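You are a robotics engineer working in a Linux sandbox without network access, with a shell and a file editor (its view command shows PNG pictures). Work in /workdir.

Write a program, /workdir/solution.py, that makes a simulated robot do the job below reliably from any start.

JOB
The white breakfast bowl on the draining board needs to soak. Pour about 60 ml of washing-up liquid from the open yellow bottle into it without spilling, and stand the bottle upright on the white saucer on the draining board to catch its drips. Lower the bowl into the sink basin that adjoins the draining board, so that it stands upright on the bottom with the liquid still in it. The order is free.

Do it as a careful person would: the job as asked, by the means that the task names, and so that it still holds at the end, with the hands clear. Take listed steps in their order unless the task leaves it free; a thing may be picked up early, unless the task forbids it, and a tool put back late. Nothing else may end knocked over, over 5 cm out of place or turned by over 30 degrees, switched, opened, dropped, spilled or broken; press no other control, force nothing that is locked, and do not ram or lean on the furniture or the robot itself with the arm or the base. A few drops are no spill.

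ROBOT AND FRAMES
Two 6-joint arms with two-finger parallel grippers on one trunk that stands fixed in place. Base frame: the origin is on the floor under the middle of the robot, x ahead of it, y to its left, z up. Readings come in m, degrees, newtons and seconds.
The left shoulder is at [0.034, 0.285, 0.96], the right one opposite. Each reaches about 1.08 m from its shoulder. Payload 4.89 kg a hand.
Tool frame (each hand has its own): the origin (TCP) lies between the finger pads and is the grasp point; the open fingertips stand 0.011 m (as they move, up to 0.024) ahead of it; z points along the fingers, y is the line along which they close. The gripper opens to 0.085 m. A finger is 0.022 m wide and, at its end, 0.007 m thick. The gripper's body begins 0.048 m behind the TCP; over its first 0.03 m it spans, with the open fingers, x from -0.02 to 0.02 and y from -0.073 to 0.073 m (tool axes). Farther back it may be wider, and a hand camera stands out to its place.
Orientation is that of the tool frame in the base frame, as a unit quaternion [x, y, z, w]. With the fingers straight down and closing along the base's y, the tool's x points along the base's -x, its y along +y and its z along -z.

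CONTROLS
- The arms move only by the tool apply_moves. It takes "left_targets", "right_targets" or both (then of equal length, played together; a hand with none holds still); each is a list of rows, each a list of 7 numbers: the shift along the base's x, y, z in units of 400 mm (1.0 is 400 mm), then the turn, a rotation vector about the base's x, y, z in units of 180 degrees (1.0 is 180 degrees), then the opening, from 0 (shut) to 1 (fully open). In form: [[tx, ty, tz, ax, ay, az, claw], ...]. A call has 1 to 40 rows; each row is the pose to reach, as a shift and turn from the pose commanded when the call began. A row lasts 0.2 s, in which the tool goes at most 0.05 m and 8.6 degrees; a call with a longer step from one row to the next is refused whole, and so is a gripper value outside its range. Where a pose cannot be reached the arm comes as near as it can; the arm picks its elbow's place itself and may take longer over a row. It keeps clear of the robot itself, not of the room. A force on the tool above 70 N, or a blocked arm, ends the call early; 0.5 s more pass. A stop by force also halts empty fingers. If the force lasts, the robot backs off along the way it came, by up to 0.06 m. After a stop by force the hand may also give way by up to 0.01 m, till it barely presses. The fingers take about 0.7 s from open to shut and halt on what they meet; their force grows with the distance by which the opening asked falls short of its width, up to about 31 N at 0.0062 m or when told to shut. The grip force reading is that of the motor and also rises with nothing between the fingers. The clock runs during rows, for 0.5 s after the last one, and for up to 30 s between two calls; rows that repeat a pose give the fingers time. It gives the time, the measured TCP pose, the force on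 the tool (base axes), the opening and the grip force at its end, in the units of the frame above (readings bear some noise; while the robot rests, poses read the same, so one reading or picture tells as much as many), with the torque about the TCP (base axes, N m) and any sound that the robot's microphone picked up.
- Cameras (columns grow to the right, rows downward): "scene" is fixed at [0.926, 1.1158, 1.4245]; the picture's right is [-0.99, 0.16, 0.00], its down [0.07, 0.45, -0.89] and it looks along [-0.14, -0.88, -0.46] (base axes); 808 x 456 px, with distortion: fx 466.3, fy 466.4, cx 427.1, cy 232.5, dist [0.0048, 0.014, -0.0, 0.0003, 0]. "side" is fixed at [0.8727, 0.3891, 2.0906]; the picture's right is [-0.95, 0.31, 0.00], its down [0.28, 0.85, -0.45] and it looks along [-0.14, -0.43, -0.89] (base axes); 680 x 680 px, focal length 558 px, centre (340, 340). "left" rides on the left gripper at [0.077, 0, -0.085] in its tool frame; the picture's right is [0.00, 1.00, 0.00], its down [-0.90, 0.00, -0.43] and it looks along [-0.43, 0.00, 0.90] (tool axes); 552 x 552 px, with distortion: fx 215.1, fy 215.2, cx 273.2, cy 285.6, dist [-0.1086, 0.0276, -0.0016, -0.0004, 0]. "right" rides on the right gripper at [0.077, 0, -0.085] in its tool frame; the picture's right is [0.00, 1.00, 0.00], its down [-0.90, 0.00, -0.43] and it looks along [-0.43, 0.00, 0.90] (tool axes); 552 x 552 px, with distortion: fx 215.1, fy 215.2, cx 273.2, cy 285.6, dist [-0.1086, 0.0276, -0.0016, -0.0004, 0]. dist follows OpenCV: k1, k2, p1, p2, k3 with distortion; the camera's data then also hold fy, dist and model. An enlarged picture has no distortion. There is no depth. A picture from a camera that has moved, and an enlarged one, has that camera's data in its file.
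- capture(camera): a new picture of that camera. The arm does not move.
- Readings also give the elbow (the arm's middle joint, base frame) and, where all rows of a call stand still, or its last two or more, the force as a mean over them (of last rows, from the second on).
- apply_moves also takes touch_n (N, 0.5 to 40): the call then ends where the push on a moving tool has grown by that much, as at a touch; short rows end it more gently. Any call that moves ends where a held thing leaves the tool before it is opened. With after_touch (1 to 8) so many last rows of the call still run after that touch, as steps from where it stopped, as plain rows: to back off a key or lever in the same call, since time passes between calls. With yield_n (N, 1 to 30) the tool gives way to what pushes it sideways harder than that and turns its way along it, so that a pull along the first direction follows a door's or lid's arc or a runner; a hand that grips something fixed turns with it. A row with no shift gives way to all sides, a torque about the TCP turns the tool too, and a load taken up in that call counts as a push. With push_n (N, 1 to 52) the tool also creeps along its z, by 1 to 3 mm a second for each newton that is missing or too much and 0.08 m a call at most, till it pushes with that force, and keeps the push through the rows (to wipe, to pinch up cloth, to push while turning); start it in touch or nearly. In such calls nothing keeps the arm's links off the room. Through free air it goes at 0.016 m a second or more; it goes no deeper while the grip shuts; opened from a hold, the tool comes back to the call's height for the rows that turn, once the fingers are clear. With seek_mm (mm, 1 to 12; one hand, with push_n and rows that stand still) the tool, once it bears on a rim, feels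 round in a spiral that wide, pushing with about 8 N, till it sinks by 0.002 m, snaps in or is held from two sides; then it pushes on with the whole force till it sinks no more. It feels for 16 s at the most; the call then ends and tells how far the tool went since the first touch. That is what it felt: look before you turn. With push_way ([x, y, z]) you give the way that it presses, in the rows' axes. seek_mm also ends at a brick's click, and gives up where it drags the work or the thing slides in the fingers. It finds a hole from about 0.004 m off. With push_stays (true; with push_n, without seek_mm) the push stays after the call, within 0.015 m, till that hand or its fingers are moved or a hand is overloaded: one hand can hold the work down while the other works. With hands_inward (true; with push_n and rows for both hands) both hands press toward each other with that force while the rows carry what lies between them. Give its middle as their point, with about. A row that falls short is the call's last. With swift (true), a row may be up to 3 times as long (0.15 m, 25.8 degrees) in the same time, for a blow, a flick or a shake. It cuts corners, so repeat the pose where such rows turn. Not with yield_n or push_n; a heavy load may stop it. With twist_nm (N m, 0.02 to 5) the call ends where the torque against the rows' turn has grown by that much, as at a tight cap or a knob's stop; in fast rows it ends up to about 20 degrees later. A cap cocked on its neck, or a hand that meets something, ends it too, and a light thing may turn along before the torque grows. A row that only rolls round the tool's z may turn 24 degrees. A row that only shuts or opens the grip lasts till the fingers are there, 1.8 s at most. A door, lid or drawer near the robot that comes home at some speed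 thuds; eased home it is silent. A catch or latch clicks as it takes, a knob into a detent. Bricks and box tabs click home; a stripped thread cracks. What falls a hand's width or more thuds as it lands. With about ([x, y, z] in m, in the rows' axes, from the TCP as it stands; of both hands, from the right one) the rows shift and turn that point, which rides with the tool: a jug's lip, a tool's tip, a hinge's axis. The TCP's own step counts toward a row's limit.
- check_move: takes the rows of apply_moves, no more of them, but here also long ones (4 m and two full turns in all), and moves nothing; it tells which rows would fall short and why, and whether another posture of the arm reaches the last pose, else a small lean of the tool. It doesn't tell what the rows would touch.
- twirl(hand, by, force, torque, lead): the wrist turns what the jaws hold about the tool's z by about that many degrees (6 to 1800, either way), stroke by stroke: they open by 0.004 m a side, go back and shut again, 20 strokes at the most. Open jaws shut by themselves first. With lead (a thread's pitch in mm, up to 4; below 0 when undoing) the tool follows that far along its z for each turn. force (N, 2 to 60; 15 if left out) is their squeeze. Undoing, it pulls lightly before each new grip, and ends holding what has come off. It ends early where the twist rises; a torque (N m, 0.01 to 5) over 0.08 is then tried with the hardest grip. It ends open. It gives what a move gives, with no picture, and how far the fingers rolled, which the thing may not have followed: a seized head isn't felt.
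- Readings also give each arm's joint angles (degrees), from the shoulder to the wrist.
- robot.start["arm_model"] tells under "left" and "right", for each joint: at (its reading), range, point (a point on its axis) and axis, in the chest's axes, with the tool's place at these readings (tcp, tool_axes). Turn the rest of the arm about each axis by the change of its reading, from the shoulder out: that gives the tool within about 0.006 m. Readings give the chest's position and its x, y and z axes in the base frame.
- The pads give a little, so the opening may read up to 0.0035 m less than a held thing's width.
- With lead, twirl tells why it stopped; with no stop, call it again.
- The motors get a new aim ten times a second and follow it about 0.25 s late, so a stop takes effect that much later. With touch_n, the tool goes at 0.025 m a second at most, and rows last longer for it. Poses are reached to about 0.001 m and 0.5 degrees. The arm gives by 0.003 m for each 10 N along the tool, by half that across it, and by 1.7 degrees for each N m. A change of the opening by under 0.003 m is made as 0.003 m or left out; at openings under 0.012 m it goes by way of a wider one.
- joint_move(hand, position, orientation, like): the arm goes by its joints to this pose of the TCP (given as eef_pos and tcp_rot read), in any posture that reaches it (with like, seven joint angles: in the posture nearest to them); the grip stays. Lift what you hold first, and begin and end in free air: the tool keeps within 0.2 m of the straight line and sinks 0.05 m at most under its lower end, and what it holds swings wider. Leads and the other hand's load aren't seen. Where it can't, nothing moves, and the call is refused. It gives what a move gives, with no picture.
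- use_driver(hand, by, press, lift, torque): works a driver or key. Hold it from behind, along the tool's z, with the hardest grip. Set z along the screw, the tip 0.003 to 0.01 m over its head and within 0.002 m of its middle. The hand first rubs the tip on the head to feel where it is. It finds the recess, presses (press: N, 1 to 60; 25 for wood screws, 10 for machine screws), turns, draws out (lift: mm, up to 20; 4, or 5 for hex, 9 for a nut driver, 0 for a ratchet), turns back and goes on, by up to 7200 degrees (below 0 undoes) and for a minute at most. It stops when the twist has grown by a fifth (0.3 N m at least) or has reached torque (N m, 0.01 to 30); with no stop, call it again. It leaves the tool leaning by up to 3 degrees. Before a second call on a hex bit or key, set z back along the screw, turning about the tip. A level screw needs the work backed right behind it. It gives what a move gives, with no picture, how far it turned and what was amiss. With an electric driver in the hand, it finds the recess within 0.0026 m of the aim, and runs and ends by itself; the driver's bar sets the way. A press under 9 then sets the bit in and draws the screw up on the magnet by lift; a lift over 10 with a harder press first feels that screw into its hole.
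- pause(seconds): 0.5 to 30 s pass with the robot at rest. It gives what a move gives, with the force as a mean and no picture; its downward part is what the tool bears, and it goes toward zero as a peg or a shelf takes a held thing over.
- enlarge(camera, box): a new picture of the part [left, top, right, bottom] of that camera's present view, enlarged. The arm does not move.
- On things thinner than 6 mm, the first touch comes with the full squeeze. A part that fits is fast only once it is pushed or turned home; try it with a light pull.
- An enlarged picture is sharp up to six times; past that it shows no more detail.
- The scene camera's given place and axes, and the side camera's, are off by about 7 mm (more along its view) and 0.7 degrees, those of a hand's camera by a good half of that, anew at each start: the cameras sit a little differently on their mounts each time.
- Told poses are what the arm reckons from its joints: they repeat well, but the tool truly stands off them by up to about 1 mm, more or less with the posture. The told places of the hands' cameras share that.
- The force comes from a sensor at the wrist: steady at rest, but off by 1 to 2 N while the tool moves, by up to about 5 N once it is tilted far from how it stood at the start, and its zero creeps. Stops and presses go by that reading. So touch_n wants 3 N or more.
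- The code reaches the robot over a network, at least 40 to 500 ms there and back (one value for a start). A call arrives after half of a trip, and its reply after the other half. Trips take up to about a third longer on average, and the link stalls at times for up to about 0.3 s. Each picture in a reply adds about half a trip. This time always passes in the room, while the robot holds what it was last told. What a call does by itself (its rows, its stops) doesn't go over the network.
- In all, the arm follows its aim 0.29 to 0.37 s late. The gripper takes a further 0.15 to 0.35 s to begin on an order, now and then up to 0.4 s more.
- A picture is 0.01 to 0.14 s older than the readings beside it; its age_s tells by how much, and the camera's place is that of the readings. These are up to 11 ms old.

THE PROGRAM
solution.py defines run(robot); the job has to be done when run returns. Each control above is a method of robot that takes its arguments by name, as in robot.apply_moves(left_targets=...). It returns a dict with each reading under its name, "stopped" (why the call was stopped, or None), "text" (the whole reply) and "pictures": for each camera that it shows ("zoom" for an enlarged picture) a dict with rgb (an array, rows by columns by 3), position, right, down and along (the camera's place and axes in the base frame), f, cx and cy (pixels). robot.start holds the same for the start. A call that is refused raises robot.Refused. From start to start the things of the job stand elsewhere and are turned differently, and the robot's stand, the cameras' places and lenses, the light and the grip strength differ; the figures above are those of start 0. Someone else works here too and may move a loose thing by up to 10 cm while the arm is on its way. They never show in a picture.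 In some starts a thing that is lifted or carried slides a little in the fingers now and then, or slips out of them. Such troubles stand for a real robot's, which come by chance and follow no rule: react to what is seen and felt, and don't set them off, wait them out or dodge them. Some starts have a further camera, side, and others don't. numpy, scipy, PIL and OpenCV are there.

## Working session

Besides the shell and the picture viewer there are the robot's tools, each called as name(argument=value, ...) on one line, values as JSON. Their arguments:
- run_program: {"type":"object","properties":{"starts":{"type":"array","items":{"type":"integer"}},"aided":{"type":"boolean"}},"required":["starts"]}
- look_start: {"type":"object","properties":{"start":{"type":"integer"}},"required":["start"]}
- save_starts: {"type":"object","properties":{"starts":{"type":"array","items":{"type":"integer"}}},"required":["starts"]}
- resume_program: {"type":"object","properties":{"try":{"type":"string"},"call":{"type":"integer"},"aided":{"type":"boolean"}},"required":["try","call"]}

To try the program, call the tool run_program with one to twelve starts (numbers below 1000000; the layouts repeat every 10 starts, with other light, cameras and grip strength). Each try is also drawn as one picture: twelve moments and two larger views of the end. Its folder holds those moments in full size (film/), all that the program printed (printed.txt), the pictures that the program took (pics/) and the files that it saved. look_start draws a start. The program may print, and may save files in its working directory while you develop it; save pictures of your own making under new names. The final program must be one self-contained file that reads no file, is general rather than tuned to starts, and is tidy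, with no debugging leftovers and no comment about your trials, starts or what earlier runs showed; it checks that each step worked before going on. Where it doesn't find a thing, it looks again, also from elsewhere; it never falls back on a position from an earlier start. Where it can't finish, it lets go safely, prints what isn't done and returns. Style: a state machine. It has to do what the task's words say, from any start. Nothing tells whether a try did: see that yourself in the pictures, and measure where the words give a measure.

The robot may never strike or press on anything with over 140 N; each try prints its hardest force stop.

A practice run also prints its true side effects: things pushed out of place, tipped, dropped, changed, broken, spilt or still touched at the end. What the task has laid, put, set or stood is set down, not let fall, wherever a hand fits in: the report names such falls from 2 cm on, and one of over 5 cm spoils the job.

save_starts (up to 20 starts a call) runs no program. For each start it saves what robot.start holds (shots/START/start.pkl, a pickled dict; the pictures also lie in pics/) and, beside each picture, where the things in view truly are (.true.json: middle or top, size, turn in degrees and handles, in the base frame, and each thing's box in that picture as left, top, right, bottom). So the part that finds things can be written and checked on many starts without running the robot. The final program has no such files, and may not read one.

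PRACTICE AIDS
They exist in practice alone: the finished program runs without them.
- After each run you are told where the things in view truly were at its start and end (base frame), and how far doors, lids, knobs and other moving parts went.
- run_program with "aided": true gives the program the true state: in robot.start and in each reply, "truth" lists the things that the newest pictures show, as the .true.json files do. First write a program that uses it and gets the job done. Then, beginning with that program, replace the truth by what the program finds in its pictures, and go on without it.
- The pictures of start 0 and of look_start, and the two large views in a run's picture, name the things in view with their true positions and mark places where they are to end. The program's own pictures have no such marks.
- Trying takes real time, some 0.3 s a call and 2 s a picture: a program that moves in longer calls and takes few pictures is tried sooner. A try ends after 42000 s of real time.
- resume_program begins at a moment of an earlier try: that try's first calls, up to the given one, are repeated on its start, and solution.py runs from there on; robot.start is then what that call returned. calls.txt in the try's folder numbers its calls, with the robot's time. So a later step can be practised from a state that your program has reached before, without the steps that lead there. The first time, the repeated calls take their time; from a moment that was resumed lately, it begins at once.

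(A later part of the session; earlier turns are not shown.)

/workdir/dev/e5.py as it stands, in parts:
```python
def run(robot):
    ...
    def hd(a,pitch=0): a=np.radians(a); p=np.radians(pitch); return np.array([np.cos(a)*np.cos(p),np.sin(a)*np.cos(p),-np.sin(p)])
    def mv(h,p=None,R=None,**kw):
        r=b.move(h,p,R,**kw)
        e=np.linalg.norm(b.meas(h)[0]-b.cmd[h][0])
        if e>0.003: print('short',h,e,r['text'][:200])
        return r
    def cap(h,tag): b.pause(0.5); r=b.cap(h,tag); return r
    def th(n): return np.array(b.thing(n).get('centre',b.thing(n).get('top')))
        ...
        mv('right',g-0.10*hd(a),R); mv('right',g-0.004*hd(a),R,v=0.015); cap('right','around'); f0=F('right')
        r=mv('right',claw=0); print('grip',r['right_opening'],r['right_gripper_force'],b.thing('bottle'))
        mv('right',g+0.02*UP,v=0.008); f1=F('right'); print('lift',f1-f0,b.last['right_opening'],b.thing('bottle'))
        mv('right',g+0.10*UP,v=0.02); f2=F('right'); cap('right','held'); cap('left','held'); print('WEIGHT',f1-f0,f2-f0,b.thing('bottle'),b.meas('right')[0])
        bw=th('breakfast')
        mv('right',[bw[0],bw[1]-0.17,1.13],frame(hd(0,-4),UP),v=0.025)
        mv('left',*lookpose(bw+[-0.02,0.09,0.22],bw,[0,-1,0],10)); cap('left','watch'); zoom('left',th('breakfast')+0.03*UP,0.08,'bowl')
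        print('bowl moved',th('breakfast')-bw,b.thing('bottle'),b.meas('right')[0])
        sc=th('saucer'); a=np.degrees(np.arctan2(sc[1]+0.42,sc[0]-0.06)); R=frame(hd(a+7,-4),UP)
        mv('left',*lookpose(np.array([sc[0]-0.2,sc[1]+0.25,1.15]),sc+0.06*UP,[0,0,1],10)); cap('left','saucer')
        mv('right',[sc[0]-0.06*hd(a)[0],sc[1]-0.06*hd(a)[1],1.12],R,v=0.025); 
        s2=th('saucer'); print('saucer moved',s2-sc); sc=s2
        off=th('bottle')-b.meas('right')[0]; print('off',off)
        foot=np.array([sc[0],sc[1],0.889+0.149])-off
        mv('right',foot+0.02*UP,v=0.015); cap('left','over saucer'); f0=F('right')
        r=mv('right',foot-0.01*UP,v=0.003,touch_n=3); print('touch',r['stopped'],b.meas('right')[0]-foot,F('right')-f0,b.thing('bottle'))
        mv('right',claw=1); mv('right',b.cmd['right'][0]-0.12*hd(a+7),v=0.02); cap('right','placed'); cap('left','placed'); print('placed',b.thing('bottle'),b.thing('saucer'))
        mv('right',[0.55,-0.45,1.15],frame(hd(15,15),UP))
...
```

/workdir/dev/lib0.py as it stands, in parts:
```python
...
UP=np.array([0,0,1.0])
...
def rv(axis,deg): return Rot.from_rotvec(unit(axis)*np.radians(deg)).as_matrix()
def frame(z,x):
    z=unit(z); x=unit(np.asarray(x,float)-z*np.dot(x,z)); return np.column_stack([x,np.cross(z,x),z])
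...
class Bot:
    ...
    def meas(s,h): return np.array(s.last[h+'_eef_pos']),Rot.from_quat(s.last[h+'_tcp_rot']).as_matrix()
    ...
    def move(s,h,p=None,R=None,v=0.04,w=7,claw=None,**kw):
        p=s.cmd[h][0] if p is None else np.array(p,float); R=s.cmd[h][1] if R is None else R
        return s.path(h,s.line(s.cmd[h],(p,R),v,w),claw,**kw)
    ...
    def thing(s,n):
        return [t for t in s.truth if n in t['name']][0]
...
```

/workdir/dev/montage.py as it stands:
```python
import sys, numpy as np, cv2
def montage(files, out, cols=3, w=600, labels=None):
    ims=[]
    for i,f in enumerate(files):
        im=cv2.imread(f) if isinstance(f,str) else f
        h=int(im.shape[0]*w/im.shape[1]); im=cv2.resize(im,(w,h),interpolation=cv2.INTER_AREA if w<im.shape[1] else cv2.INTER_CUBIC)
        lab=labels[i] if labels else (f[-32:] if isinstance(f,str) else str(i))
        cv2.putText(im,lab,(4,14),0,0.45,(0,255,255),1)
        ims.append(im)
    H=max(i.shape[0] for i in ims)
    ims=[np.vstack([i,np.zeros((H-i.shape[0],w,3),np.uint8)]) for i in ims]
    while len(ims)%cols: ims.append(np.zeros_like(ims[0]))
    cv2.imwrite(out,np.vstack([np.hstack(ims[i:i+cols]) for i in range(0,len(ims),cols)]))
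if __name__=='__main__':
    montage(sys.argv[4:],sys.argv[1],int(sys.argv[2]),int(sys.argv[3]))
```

run_program(starts=[5,8], aided=true)

```text
start 5: the program ran to its end; ended at 124 s after 86 calls; force stops 0; side effects: none; picture: runs/008_start5/film.png
truly, at the start (base frame, m): washing-up liquid bottle middle [0.761, -0.262, 1.031], turned -53.0 degrees; breakfast bowl middle [0.683, -0.033, 0.912], turned -30.0 degrees; saucer middle [0.96, 0.036, 0.888], turned -125.0 degrees; right sink bowl top [0.885, 0.415, 0.56], turned -90.0 degrees
truly, at the end (base frame, m): washing-up liquid bottle middle [0.954, 0.033, 1.037], turned -38.0 degrees; breakfast bowl middle [0.788, 0.302, 0.592], turned -128.0 degrees; saucer middle [0.96, 0.036, 0.888], turned -125.0 degrees; right sink bowl top [0.885, 0.415, 0.56], turned -90.0 degrees
66.0, 'tilt': 5, 'foot_top_z': [0.978, 1.285]} [ 0.6832 -0.2038  1.1301]
saucer moved [0. 0. 0.]
off [ 0.0038  0.0019 -0.0018]
STOP move stopped in row 10 (right hand): the force on the tool changed by as much as was asked; the commanded pose now lies on the row's line, as far along as the tool got
touch stopped in row 10 (right hand): the force on the tool changed by as much as was asked; the commanded pose now lies on the row's line, as far along as the tool got [0.0004 0.0004 0.0011] [ 0.83 -0.46  1.84] {'name': 'washing-up liquid bottle', 'centre': [0.96, 0.036, 1.038], 'size': [0.078, 0.078, 0.298], 'yaw': -38.0, 'tilt': 2, 'foot_top_z': [0.887, 1.189]}
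placed {'name': 'washing-up liquid bottle', 'centre': [0.954, 0.033, 1.037], 'size': [0.078, 0.078, 0.298], 'yaw': -38.0, 'tilt': 0, 'foot_top_z': [0.888, 1.186]} {'name': 'saucer', 'centre': [0.96, 0.036, 0.888], 'size': [0.136, 0.136, 0.016], 'yaw': -125.0, 'tilt': 0, 'foot_top_z': [0.88, 0.896]}
bowl moved [0. 0. 0.]
bowl moved [0. 0. 0.]
bowl grip 0.0059 21.7 [-0.24  0.04  0.21] {'name': 'breakfast bowl', 'centre': [0.684, -0.031, 0.913], 'size': [0.136, 0.129, 0.064], 'yaw': -27.0, 'tilt': 2, 'foot_top_z': [0.878, 0.949]}
bowl lift [ 0.09 -0.39 -2.97] 0.0059 {'name': 'breakfast bowl', 'centre': [0.684, -0.031, 0.974], 'size': [0.136, 0.129, 0.064], 'yaw': -27.0, 'tilt': 3, 'foot_top_z': [0.937, 1.01]} [ 0.683 -0.033  0.912]
low {'name': 'breakfast bowl', 'centre': [0.789, 0.302, 0.625], 'size': [0.136, 0.129, 0.064], 'yaw': -127.0, 'tilt': 3, 'foot_top_z': [0.588, 0.662]} [0.79  0.305 0.622] [-10.1, 74.3, 0.0, 42.5, 90.8, 72.9, -59.1]
STOP move stopped in row 14 (left hand): the force on the tool changed by as much as was asked; the commanded pose now lies on the row's line, as far along as the tool got
touch stopped in row 14 (left hand): the force on the tool changed by as much as was asked; the commanded pose now lies on the row's line, as far along as the tool got [0.833  0.3484 0.616 ] [-0.17  0.27 -0.43] [-0.07, -0.26, 0.06] {'name': 'breakfast bowl', 'centre': [0.79, 0.302, 0.594], 'size': [0.136, 0.129, 0.064], 'yaw': -127.0, 'tilt': 3, 'foot_top_z': [0.557, 0.631]}
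released {'name': 'breakfast bowl', 'centre': [0.788, 0.302, 0.592], 'size': [0.136, 0.129, 0.064], 'yaw': -128.0, 'tilt': 0, 'foot_top_z': [0.56, 0.624]}
end {'name': 'breakfast bowl', 'centre': [0.788, 0.302, 0.592], 'size': [0.136, 0.129, 0.064], 'yaw': -128.0, 'tilt': 0, 'foot_top_z': [0.56, 0.624]} real 360.96993017196655

start 8: the program ran to its end; ended at 138 s after 86 calls; force stops 0; side effects: none; picture: runs/008_start8/film.png
truly, at the start (base frame, m): washing-up liquid bottle middle [0.697, -0.326, 1.03], turned -161.0 degrees; breakfast bowl middle [0.761, -0.09, 0.914], turned 80.0 degrees; saucer middle [1.064, -0.105, 0.89], turned -50.0 degrees; right sink bowl top [0.885, 0.365, 0.56], turned -90.0 degrees
truly, at the end (base frame, m): washing-up liquid bottle middle [1.077, -0.104, 1.038], turned -147.0 degrees; breakfast bowl middle [0.791, 0.254, 0.592], turned -19.0 degrees; saucer middle [1.064, -0.105, 0.89], turned -50.0 degrees; right sink bowl top [0.885, 0.365, 0.56], turned -90.0 degrees
'yaw': -169.0, 'tilt': 1, 'foot_top_z': [0.98, 1.28]} [ 0.761  -0.2604  1.1301]
saucer moved [0. 0. 0.]
off [ 0.0046  0.0023 -0.0004]
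STOP move stopped in row 9 (right hand): the force on the tool changed by as much as was asked; the commanded pose now lies on the row's line, as far along as the tool got
touch stopped in row 9 (right hand): the force on the tool changed by as much as was asked; the commanded pose now lies on the row's line, as far along as the tool got [ 0.0005 -0.0007  0.0021] [0.44 0.42 1.18] {'name': 'washing-up liquid bottle', 'centre': [1.064, -0.106, 1.04], 'size': [0.078, 0.078, 0.298], 'yaw': -145.0, 'tilt': 1, 'foot_top_z': [0.89, 1.19]}
placed {'name': 'washing-up liquid bottle', 'centre': [1.077, -0.104, 1.038], 'size': [0.078, 0.078, 0.298], 'yaw': -147.0, 'tilt': 2, 'foot_top_z': [0.887, 1.189]} {'name': 'saucer', 'centre': [1.064, -0.105, 0.89], 'size': [0.136, 0.136, 0.016], 'yaw': -50.0, 'tilt': 2, 'foot_top_z': [0.877, 0.902]}
bowl moved [0. 0. 0.]
bowl moved [0. 0. 0.]
bowl grip 0.0057 39.9 [-0.65  0.16  0.39] {'name': 'breakfast bowl', 'centre': [0.762, -0.087, 0.916], 'size': [0.136, 0.129, 0.064], 'yaw': 84.0, 'tilt': 3, 'foot_top_z': [0.88, 0.953]}
bowl lift [ 0.26  0.32 -3.27] 0.0057 {'name': 'breakfast bowl', 'centre': [0.762, -0.087, 0.977], 'size': [0.136, 0.129, 0.064], 'yaw': 84.0, 'tilt': 4, 'foot_top_z': [0.94, 1.014]} [ 0.761 -0.09   0.914]
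low {'name': 'breakfast bowl', 'centre': [0.792, 0.253, 0.626], 'size': [0.136, 0.129, 0.064], 'yaw': -16.0, 'tilt': 4, 'foot_top_z': [0.587, 0.664]} [0.79  0.255 0.622] [-6.7, 75.0, 0.0, 41.3, 91.1, 71.4, -55.6]
STOP move stopped in row 14 (left hand): the force on the tool changed by as much as was asked; the commanded pose now lies on the row's line, as far along as the tool got
touch stopped in row 14 (left hand): the force on the tool changed by as much as was asked; the commanded pose now lies on the row's line, as far along as the tool got [0.8345 0.2985 0.6149] [ 0.05  0.27 -0.89] [-0.03, 0.02, 0.03] {'name': 'breakfast bowl', 'centre': [0.792, 0.253, 0.595], 'size': [0.136, 0.129, 0.064], 'yaw': -16.0, 'tilt': 4, 'foot_top_z': [0.556, 0.633]}
released {'name': 'breakfast bowl', 'centre': [0.791, 0.254, 0.592], 'size': [0.136, 0.129, 0.064], 'yaw': -19.0, 'tilt': 0, 'foot_top_z': [0.56, 0.624]}
end {'name': 'breakfast bowl', 'centre': [0.791, 0.254, 0.592], 'size': [0.136, 0.129, 0.064], 'yaw': -19.0, 'tilt': 0, 'foot_top_z': [0.56, 0.624]} real 387.07698130607605
```

```bash
cd /workdir; cat runs/008_start5/printed.txt | cut -c1-330; echo; cat runs/008_start8/printed.txt | cut -c1-330; ls runs/008_start5/pics runs/008_start5/film
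```

```text
bottle moved [0. 0. 0.]
bottle moved [0. 0. 0.] {'name': 'washing-up liquid bottle', 'centre': [0.761, -0.262, 1.031], 'size': [0.078, 0.078, 0.298], 'yaw': -53.0, 'tilt': 6, 'foot_top_z': [0.877, 1.185]}
grip 0.0752 21.7 {'name': 'washing-up liquid bottle', 'centre': [0.762, -0.262, 1.031], 'size': [0.078, 0.078, 0.298], 'yaw': -53.0, 'tilt': 6, 'foot_top_z': [0.877, 1.185]}
lift [-0.44 -0.4  -6.41] 0.0752 {'name': 'washing-up liquid bottle', 'centre': [0.766, -0.261, 1.051], 'size': [0.078, 0.078, 0.298], 'yaw': -53.0, 'tilt': 6, 'foot_top_z': [0.897, 1.205]}
WEIGHT [-0.44 -0.4  -6.41] [-0.77 -0.91 -6.63] {'name': 'washing-up liquid bottle', 'centre': [0.766, -0.262, 1.131], 'size': [0.078, 0.078, 0.298], 'yaw': -53.0, 'tilt': 5, 'foot_top_z': [0.977, 1.284]} [ 0.7609 -0.2622  1.1297]
bowl moved [0. 0. 0.] {'name': 'washing-up liquid bottle', 'centre': [0.688, -0.204, 1.131], 'size': [0.078, 0.078, 0.298], 'yaw': -66.0, 'tilt': 5, 'foot_top_z': [0.978, 1.285]} [ 0.6832 -0.2038  1.1301]
saucer moved [0. 0. 0.]
off [ 0.0038  0.0019 -0.0018]
STOP move stopped in row 10 (right hand): the force on the tool changed by as much as was asked; the commanded pose now lies on the row's line, as far along as the tool got
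touch stopped in row 10 (right hand): the force on the tool changed by as much as was asked; the commanded pose now lies on the row's line, as far along as the tool got [0.0004 0.0004 0.0011] [ 0.83 -0.46  1.84] {'name': 'washing-up liquid bottle', 'centre': [0.96, 0.036, 1.038], 'size': [0.078, 0.078, 0.298], 'yaw': -38.0, 'til
placed {'name': 'washing-up liquid bottle', 'centre': [0.954, 0.033, 1.037], 'size': [0.078, 0.078, 0.298], 'yaw': -38.0, 'tilt': 0, 'foot_top_z': [0.888, 1.186]} {'name': 'saucer', 'centre': [0.96, 0.036, 0.888], 'size': [0.136, 0.136, 0.016], 'yaw': -125.0, 'tilt': 0, 'foot_top_z': [0.88, 0.896]}
bowl moved [0. 0. 0.]
bowl moved [0. 0. 0.]
bowl grip 0.0059 21.7 [-0.24  0.04  0.21] {'name': 'breakfast bowl', 'centre': [0.684, -0.031, 0.913], 'size': [0.136, 0.129, 0.064], 'yaw': -27.0, 'tilt': 2, 'foot_top_z': [0.878, 0.949]}
bowl lift [ 0.09 -0.39 -2.97] 0.0059 {'name': 'breakfast bowl', 'centre': [0.684, -0.031, 0.974], 'size': [0.136, 0.129, 0.064], 'yaw': -27.0, 'tilt': 3, 'foot_top_z': [0.937, 1.01]} [ 0.683 -0.033  0.912]
low {'name': 'breakfast bowl', 'centre': [0.789, 0.302, 0.625], 'size': [0.136, 0.129, 0.064], 'yaw': -127.0, 'tilt': 3, 'foot_top_z': [0.588, 0.662]} [0.79  0.305 0.622] [-10.1, 74.3, 0.0, 42.5, 90.8, 72.9, -59.1]
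STOP move stopped in row 14 (left hand): the force on the tool changed by as much as was asked; the commanded pose now lies on the row's line, as far along as the tool got
touch stopped in row 14 (left hand): the force on the tool changed by as much as was asked; the commanded pose now lies on the row's line, as far along as the tool got [0.833  0.3484 0.616 ] [-0.17  0.27 -0.43] [-0.07, -0.26, 0.06] {'name': 'breakfast bowl', 'centre': [0.79, 0.302, 0.594], 'size': [0.136, 0.129, 0.064], 'yaw': -
released {'name': 'breakfast bowl', 'centre': [0.788, 0.302, 0.592], 'size': [0.136, 0.129, 0.064], 'yaw': -128.0, 'tilt': 0, 'foot_top_z': [0.56, 0.624]}
end {'name': 'breakfast bowl', 'centre': [0.788, 0.302, 0.592], 'size': [0.136, 0.129, 0.064], 'yaw': -128.0, 'tilt': 0, 'foot_top_z': [0.56, 0.624]} real 360.96993017196655

bottle moved [0. 0. 0.]
bottle moved [0. 0. 0.] {'name': 'washing-up liquid bottle', 'centre': [0.697, -0.326, 1.03], 'size': [0.078, 0.078, 0.298], 'yaw': -161.0, 'tilt': 1, 'foot_top_z': [0.88, 1.18]}
grip 0.0726 41.6 {'name': 'washing-up liquid bottle', 'centre': [0.697, -0.326, 1.03], 'size': [0.078, 0.078, 0.298], 'yaw': -161.0, 'tilt': 1, 'foot_top_z': [0.88, 1.179]}
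lift [ 0.05 -0.31 -5.38] 0.0726 {'name': 'washing-up liquid bottle', 'centre': [0.702, -0.325, 1.05], 'size': [0.078, 0.078, 0.298], 'yaw': -161.0, 'tilt': 1, 'foot_top_z': [0.9, 1.199]}
WEIGHT [ 0.05 -0.31 -5.38] [-0.13 -0.54 -5.46] {'name': 'washing-up liquid bottle', 'centre': [0.701, -0.325, 1.13], 'size': [0.078, 0.078, 0.298], 'yaw': -161.0, 'tilt': 1, 'foot_top_z': [0.98, 1.279]} [ 0.697  -0.3262  1.13  ]
bowl moved [0. 0. 0.] {'name': 'washing-up liquid bottle', 'centre': [0.766, -0.26, 1.13], 'size': [0.078, 0.078, 0.298], 'yaw': -169.0, 'tilt': 1, 'foot_top_z': [0.98, 1.28]} [ 0.761  -0.2604  1.1301]
saucer moved [0. 0. 0.]
off [ 0.0046  0.0023 -0.0004]
STOP move stopped in row 9 (right hand): the force on the tool changed by as much as was asked; the commanded pose now lies on the row's line, as far along as the tool got
touch stopped in row 9 (right hand): the force on the tool changed by as much as was asked; the commanded pose now lies on the row's line, as far along as the tool got [ 0.0005 -0.0007  0.0021] [0.44 0.42 1.18] {'name': 'washing-up liquid bottle', 'centre': [1.064, -0.106, 1.04], 'size': [0.078, 0.078, 0.298], 'yaw': -145.0, 'ti
placed {'name': 'washing-up liquid bottle', 'centre': [1.077, -0.104, 1.038], 'size': [0.078, 0.078, 0.298], 'yaw': -147.0, 'tilt': 2, 'foot_top_z': [0.887, 1.189]} {'name': 'saucer', 'centre': [1.064, -0.105, 0.89], 'size': [0.136, 0.136, 0.016], 'yaw': -50.0, 'tilt': 2, 'foot_top_z': [0.877, 0.902]}
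bowl moved [0. 0. 0.]
bowl moved [0. 0. 0.]
bowl grip 0.0057 39.9 [-0.65  0.16  0.39] {'name': 'breakfast bowl', 'centre': [0.762, -0.087, 0.916], 'size': [0.136, 0.129, 0.064], 'yaw': 84.0, 'tilt': 3, 'foot_top_z': [0.88, 0.953]}
bowl lift [ 0.26  0.32 -3.27] 0.0057 {'name': 'breakfast bowl', 'centre': [0.762, -0.087, 0.977], 'size': [0.136, 0.129, 0.064], 'yaw': 84.0, 'tilt': 4, 'foot_top_z': [0.94, 1.014]} [ 0.761 -0.09   0.914]
low {'name': 'breakfast bowl', 'centre': [0.792, 0.253, 0.626], 'size': [0.136, 0.129, 0.064], 'yaw': -16.0, 'tilt': 4, 'foot_top_z': [0.587, 0.664]} [0.79  0.255 0.622] [-6.7, 75.0, 0.0, 41.3, 91.1, 71.4, -55.6]
STOP move stopped in row 14 (left hand): the force on the tool changed by as much as was asked; the commanded pose now lies on the row's line, as far along as the tool got
touch stopped in row 14 (left hand): the force on the tool changed by as much as was asked; the commanded pose now lies on the row's line, as far along as the tool got [0.8345 0.2985 0.6149] [ 0.05  0.27 -0.89] [-0.03, 0.02, 0.03] {'name': 'breakfast bowl', 'centre': [0.792, 0.253, 0.595], 'size': [0.136, 0.129, 0.064], 'yaw': -
released {'name': 'breakfast bowl', 'centre': [0.791, 0.254, 0.592], 'size': [0.136, 0.129, 0.064], 'yaw': -19.0, 'tilt': 0, 'foot_top_z': [0.56, 0.624]}
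end {'name': 'breakfast bowl', 'centre': [0.791, 0.254, 0.592], 'size': [0.136, 0.129, 0.064], 'yaw': -19.0, 'tilt': 0, 'foot_top_z': [0.56, 0.624]} real 387.07698130607605
runs/008_start5/film:
00_0s.png
01_11s.png
02_22s.png
03_33s.png
04_45s.png
05_55s.png
06_61s.png
07_73s.png
08_85s.png
09_100s.png
10_113s.png
11_124s.png

runs/008_start5/pics:
000_left.json
000_left.png
000_right.json
000_right.png
000_scene.json
000_scene.png
000_side.json
000_side.png
006_right.json
006_right.png
010_left.json
010_left.png
014_left.json
014_left.png
015_zoom.json
015_zoom.png
018_right.json
018_right.png
022_right.json
022_right.png
027_right.json
027_right.png
037_right.json
037_right.png
039_left.json
039_left.png
044_left.json
044_left.png
045_zoom.json
045_zoom.png
049_left.json
049_left.png
054_left.json
054_left.png
063_right.json
063_right.png
065_left.json
065_left.png
070_left.json
070_left.png
074_left.json
074_left.png
085_left.json
085_left.png
087_right.json
087_right.png
091_left.json
091_left.png
096_left.json
096_left.png
106_left.json
106_left.png
```

View /workdir/runs/008_start8/film.png

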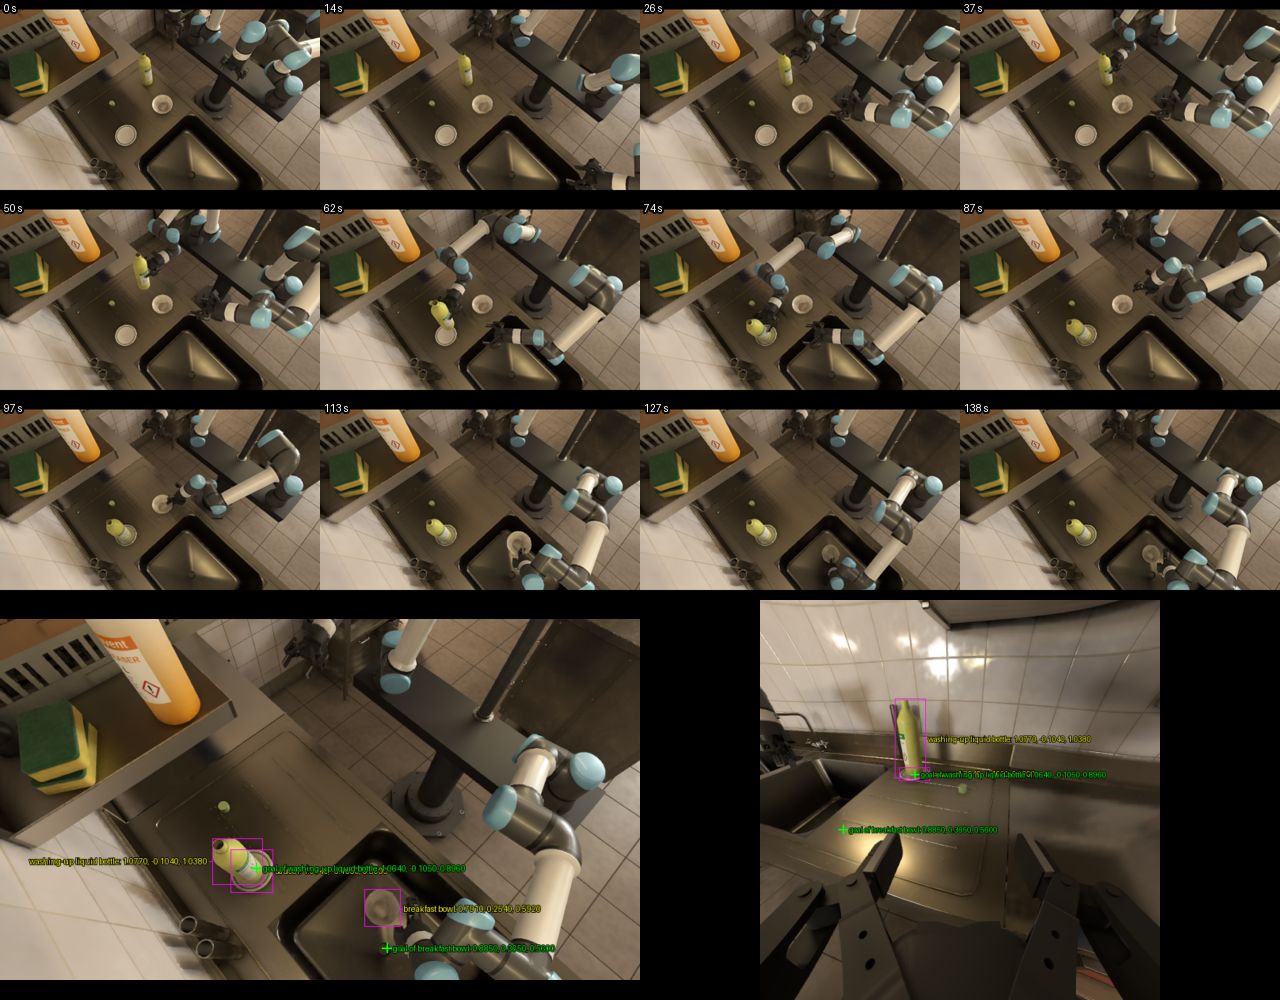

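```bash
cd /workdir && python3 dev/montage.py view/a.png 4 480 $(ls runs/008_start8/pics/*.png | tail -n +5 | head -12) && python3 dev/montage.py view/b.png 4 480 $(ls runs/008_start8/pics/*.png | tail -n +17)
```

```text
(no output)
```

View /workdir/view/a.png

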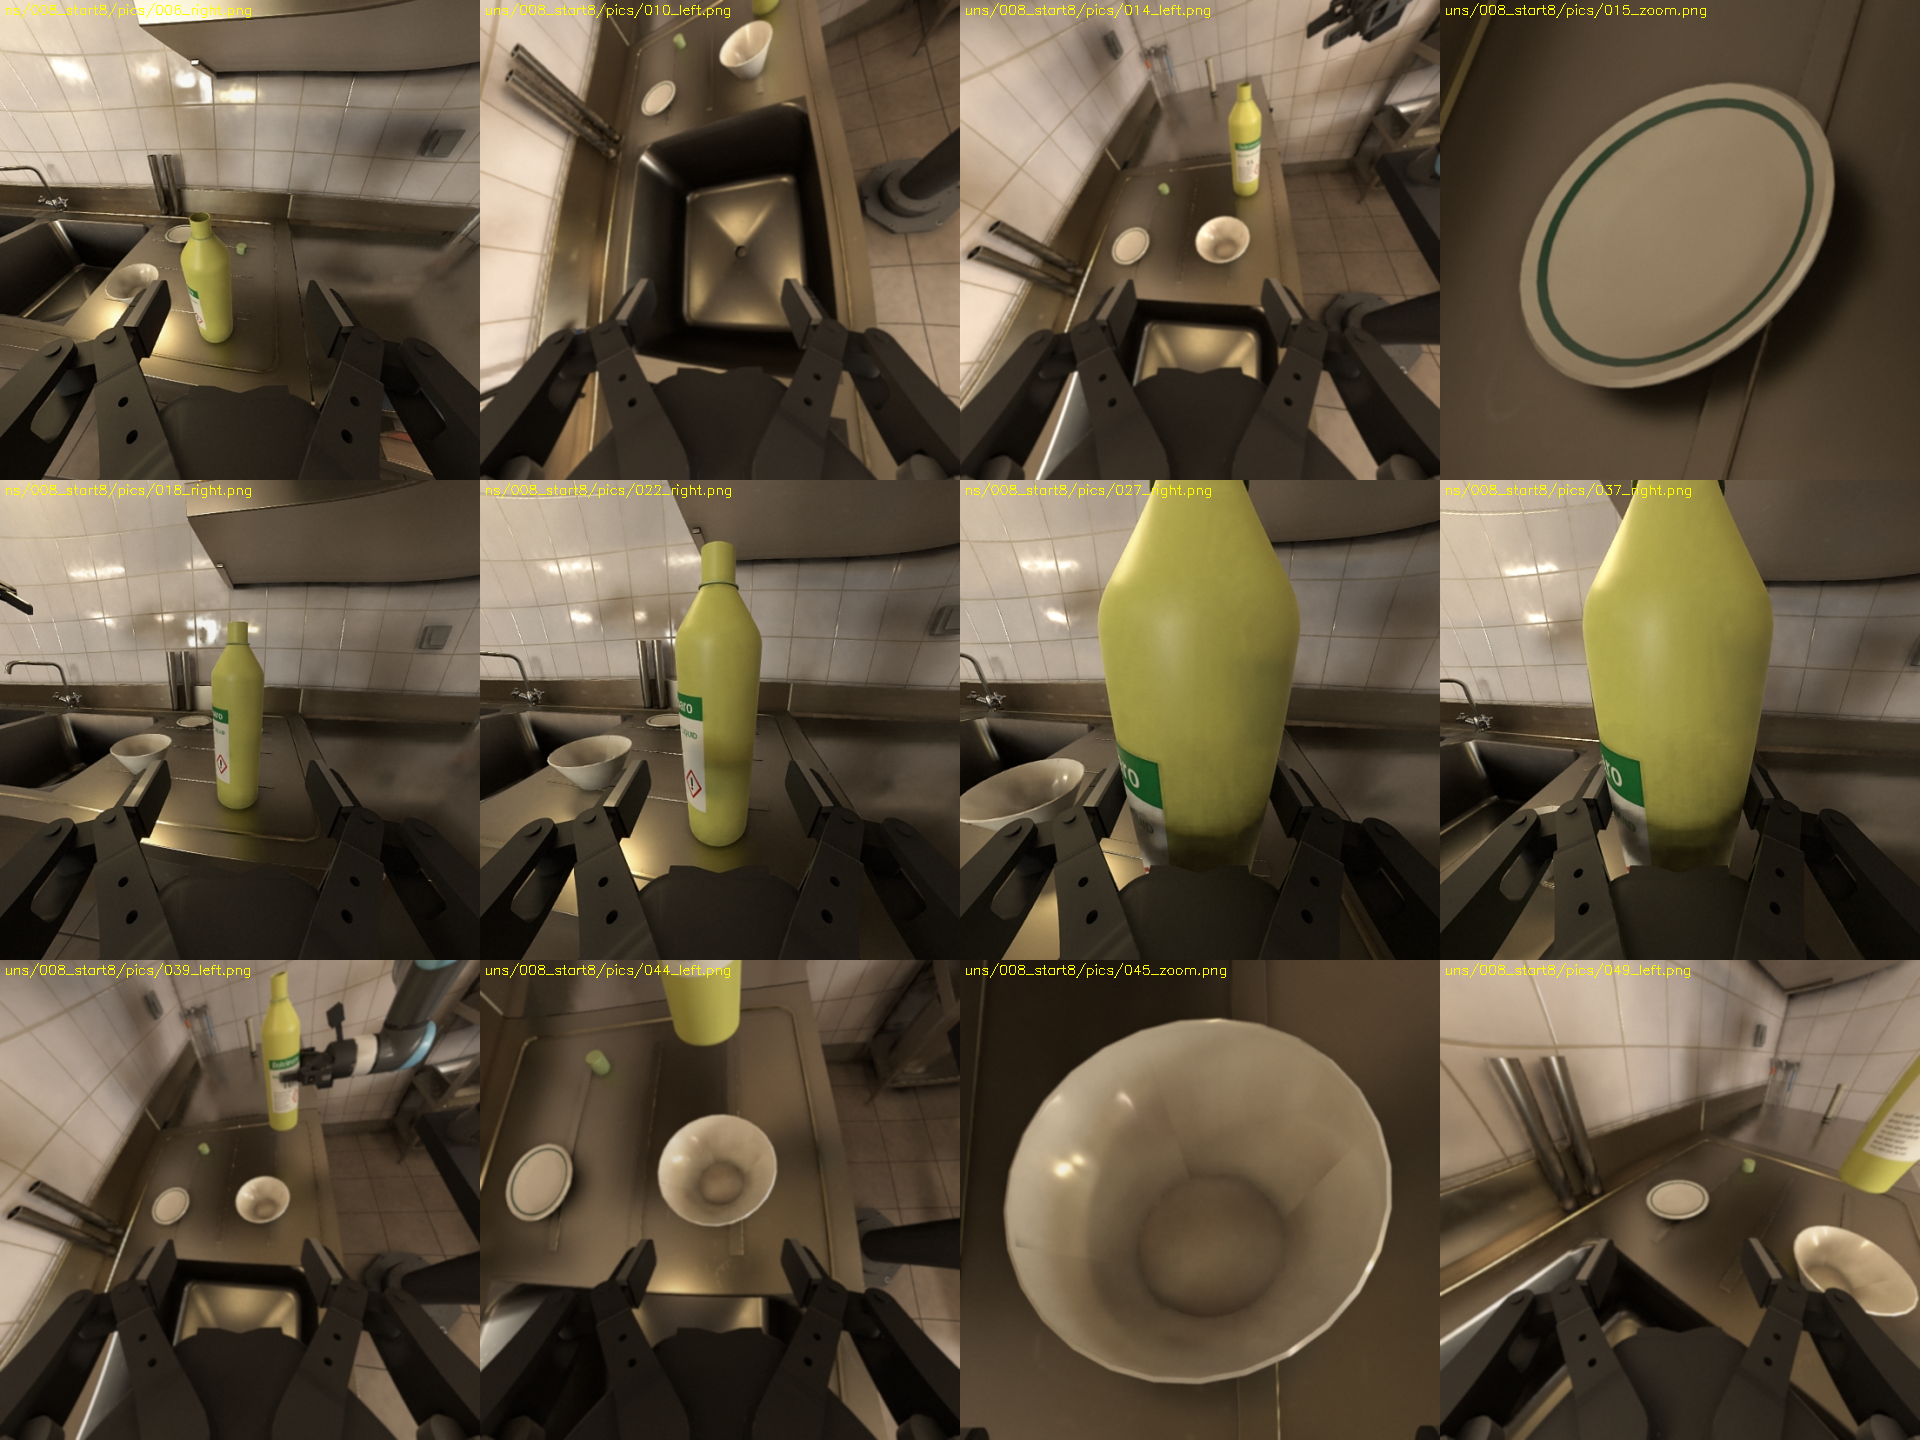

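View /workdir/view/b.png

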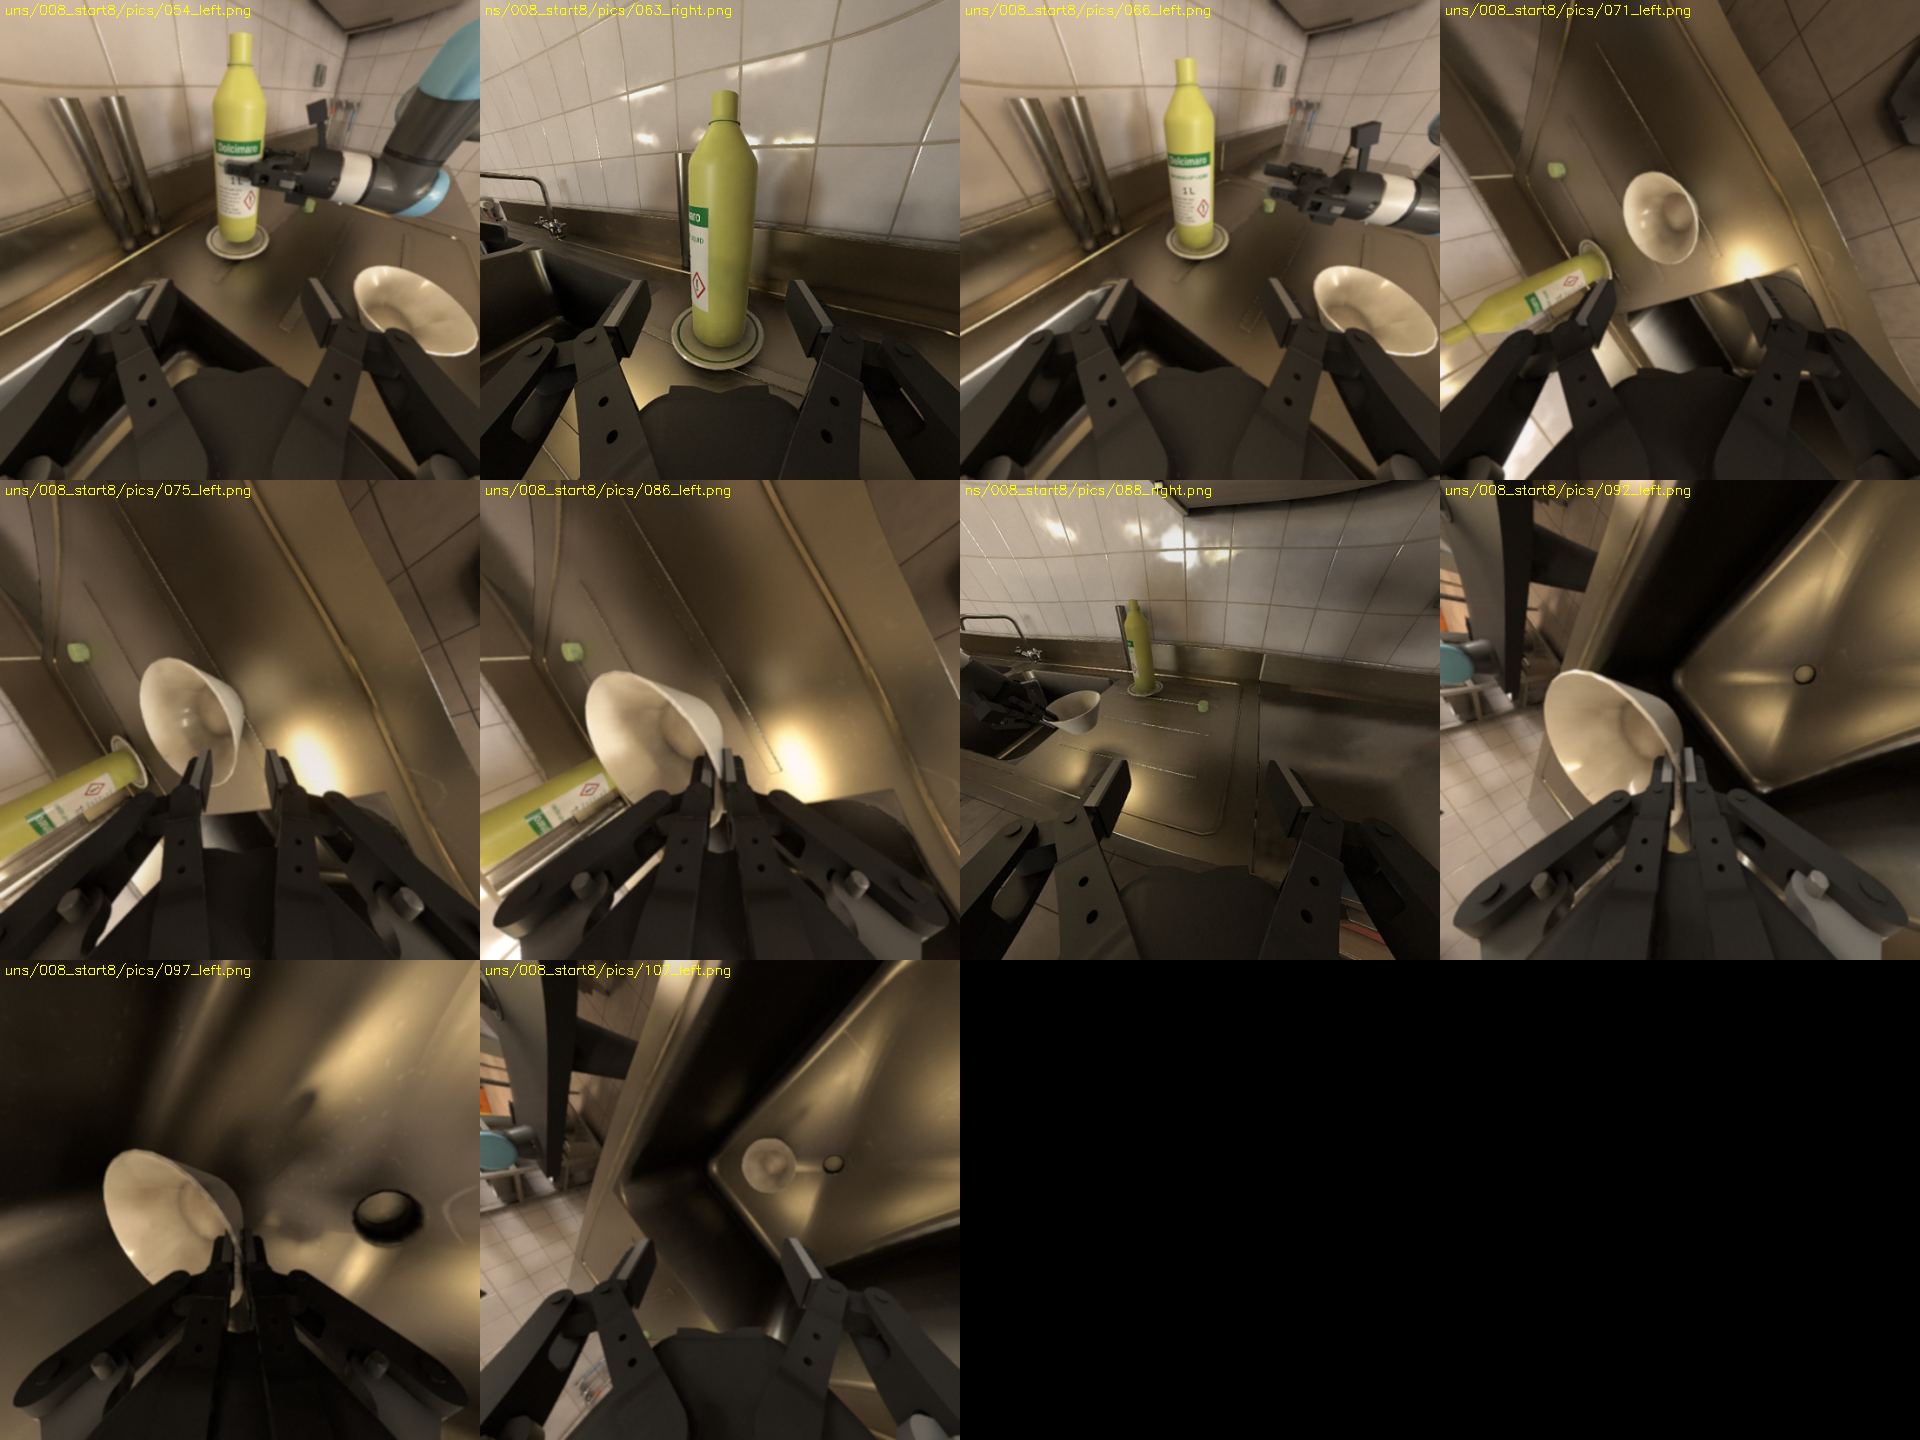

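```bash
cd /workdir && python3 - <<'EOF'
s=open('dev/e5.py').read()
s=s.replace("""        sc=th('saucer'); a=np.degrees(np.arctan2(sc[1]+0.42,sc[0]-0.06)); R=frame(hd(a+7,-4),UP)
""","""        keep=b.cmd['right']; bw=th('breakfast')
        mv('right',[bw[0],bw[1]-0.19,1.06],rv([-1,0,0],55)@frame(hd(0,-4),UP),v=0.02,w=5); cap('right','tilted'); b.cap('left','tilted'); print('tilted',b.thing('bottle'),b.meas('right')[0],b.last['right_ft_force'],b.last['right_ft_torque'])
        mv('right',*keep,v=0.02,w=5)
        sc=th('saucer'); a=np.degrees(np.arctan2(sc[1]+0.42,sc[0]-0.06)); R=frame(hd(a+7,-4),UP)
""")
s=s.replace("""    def mv(h,p=None,R=None,**kw):
        r=b.move(h,p,R,**kw)
""","""    def mv(h,p=None,R=None,**kw):
        r=b.move(h,p,R,**kw)
        if 'sound' in r['text'] or 'heard' in r['text']: print('SOUND',r['text'][-300:])
""")
open('dev/e5.py','w').write(s)
EOF
cat dev/lib0.py dev/e5.py > solution.py
```

```text
(no output)
```

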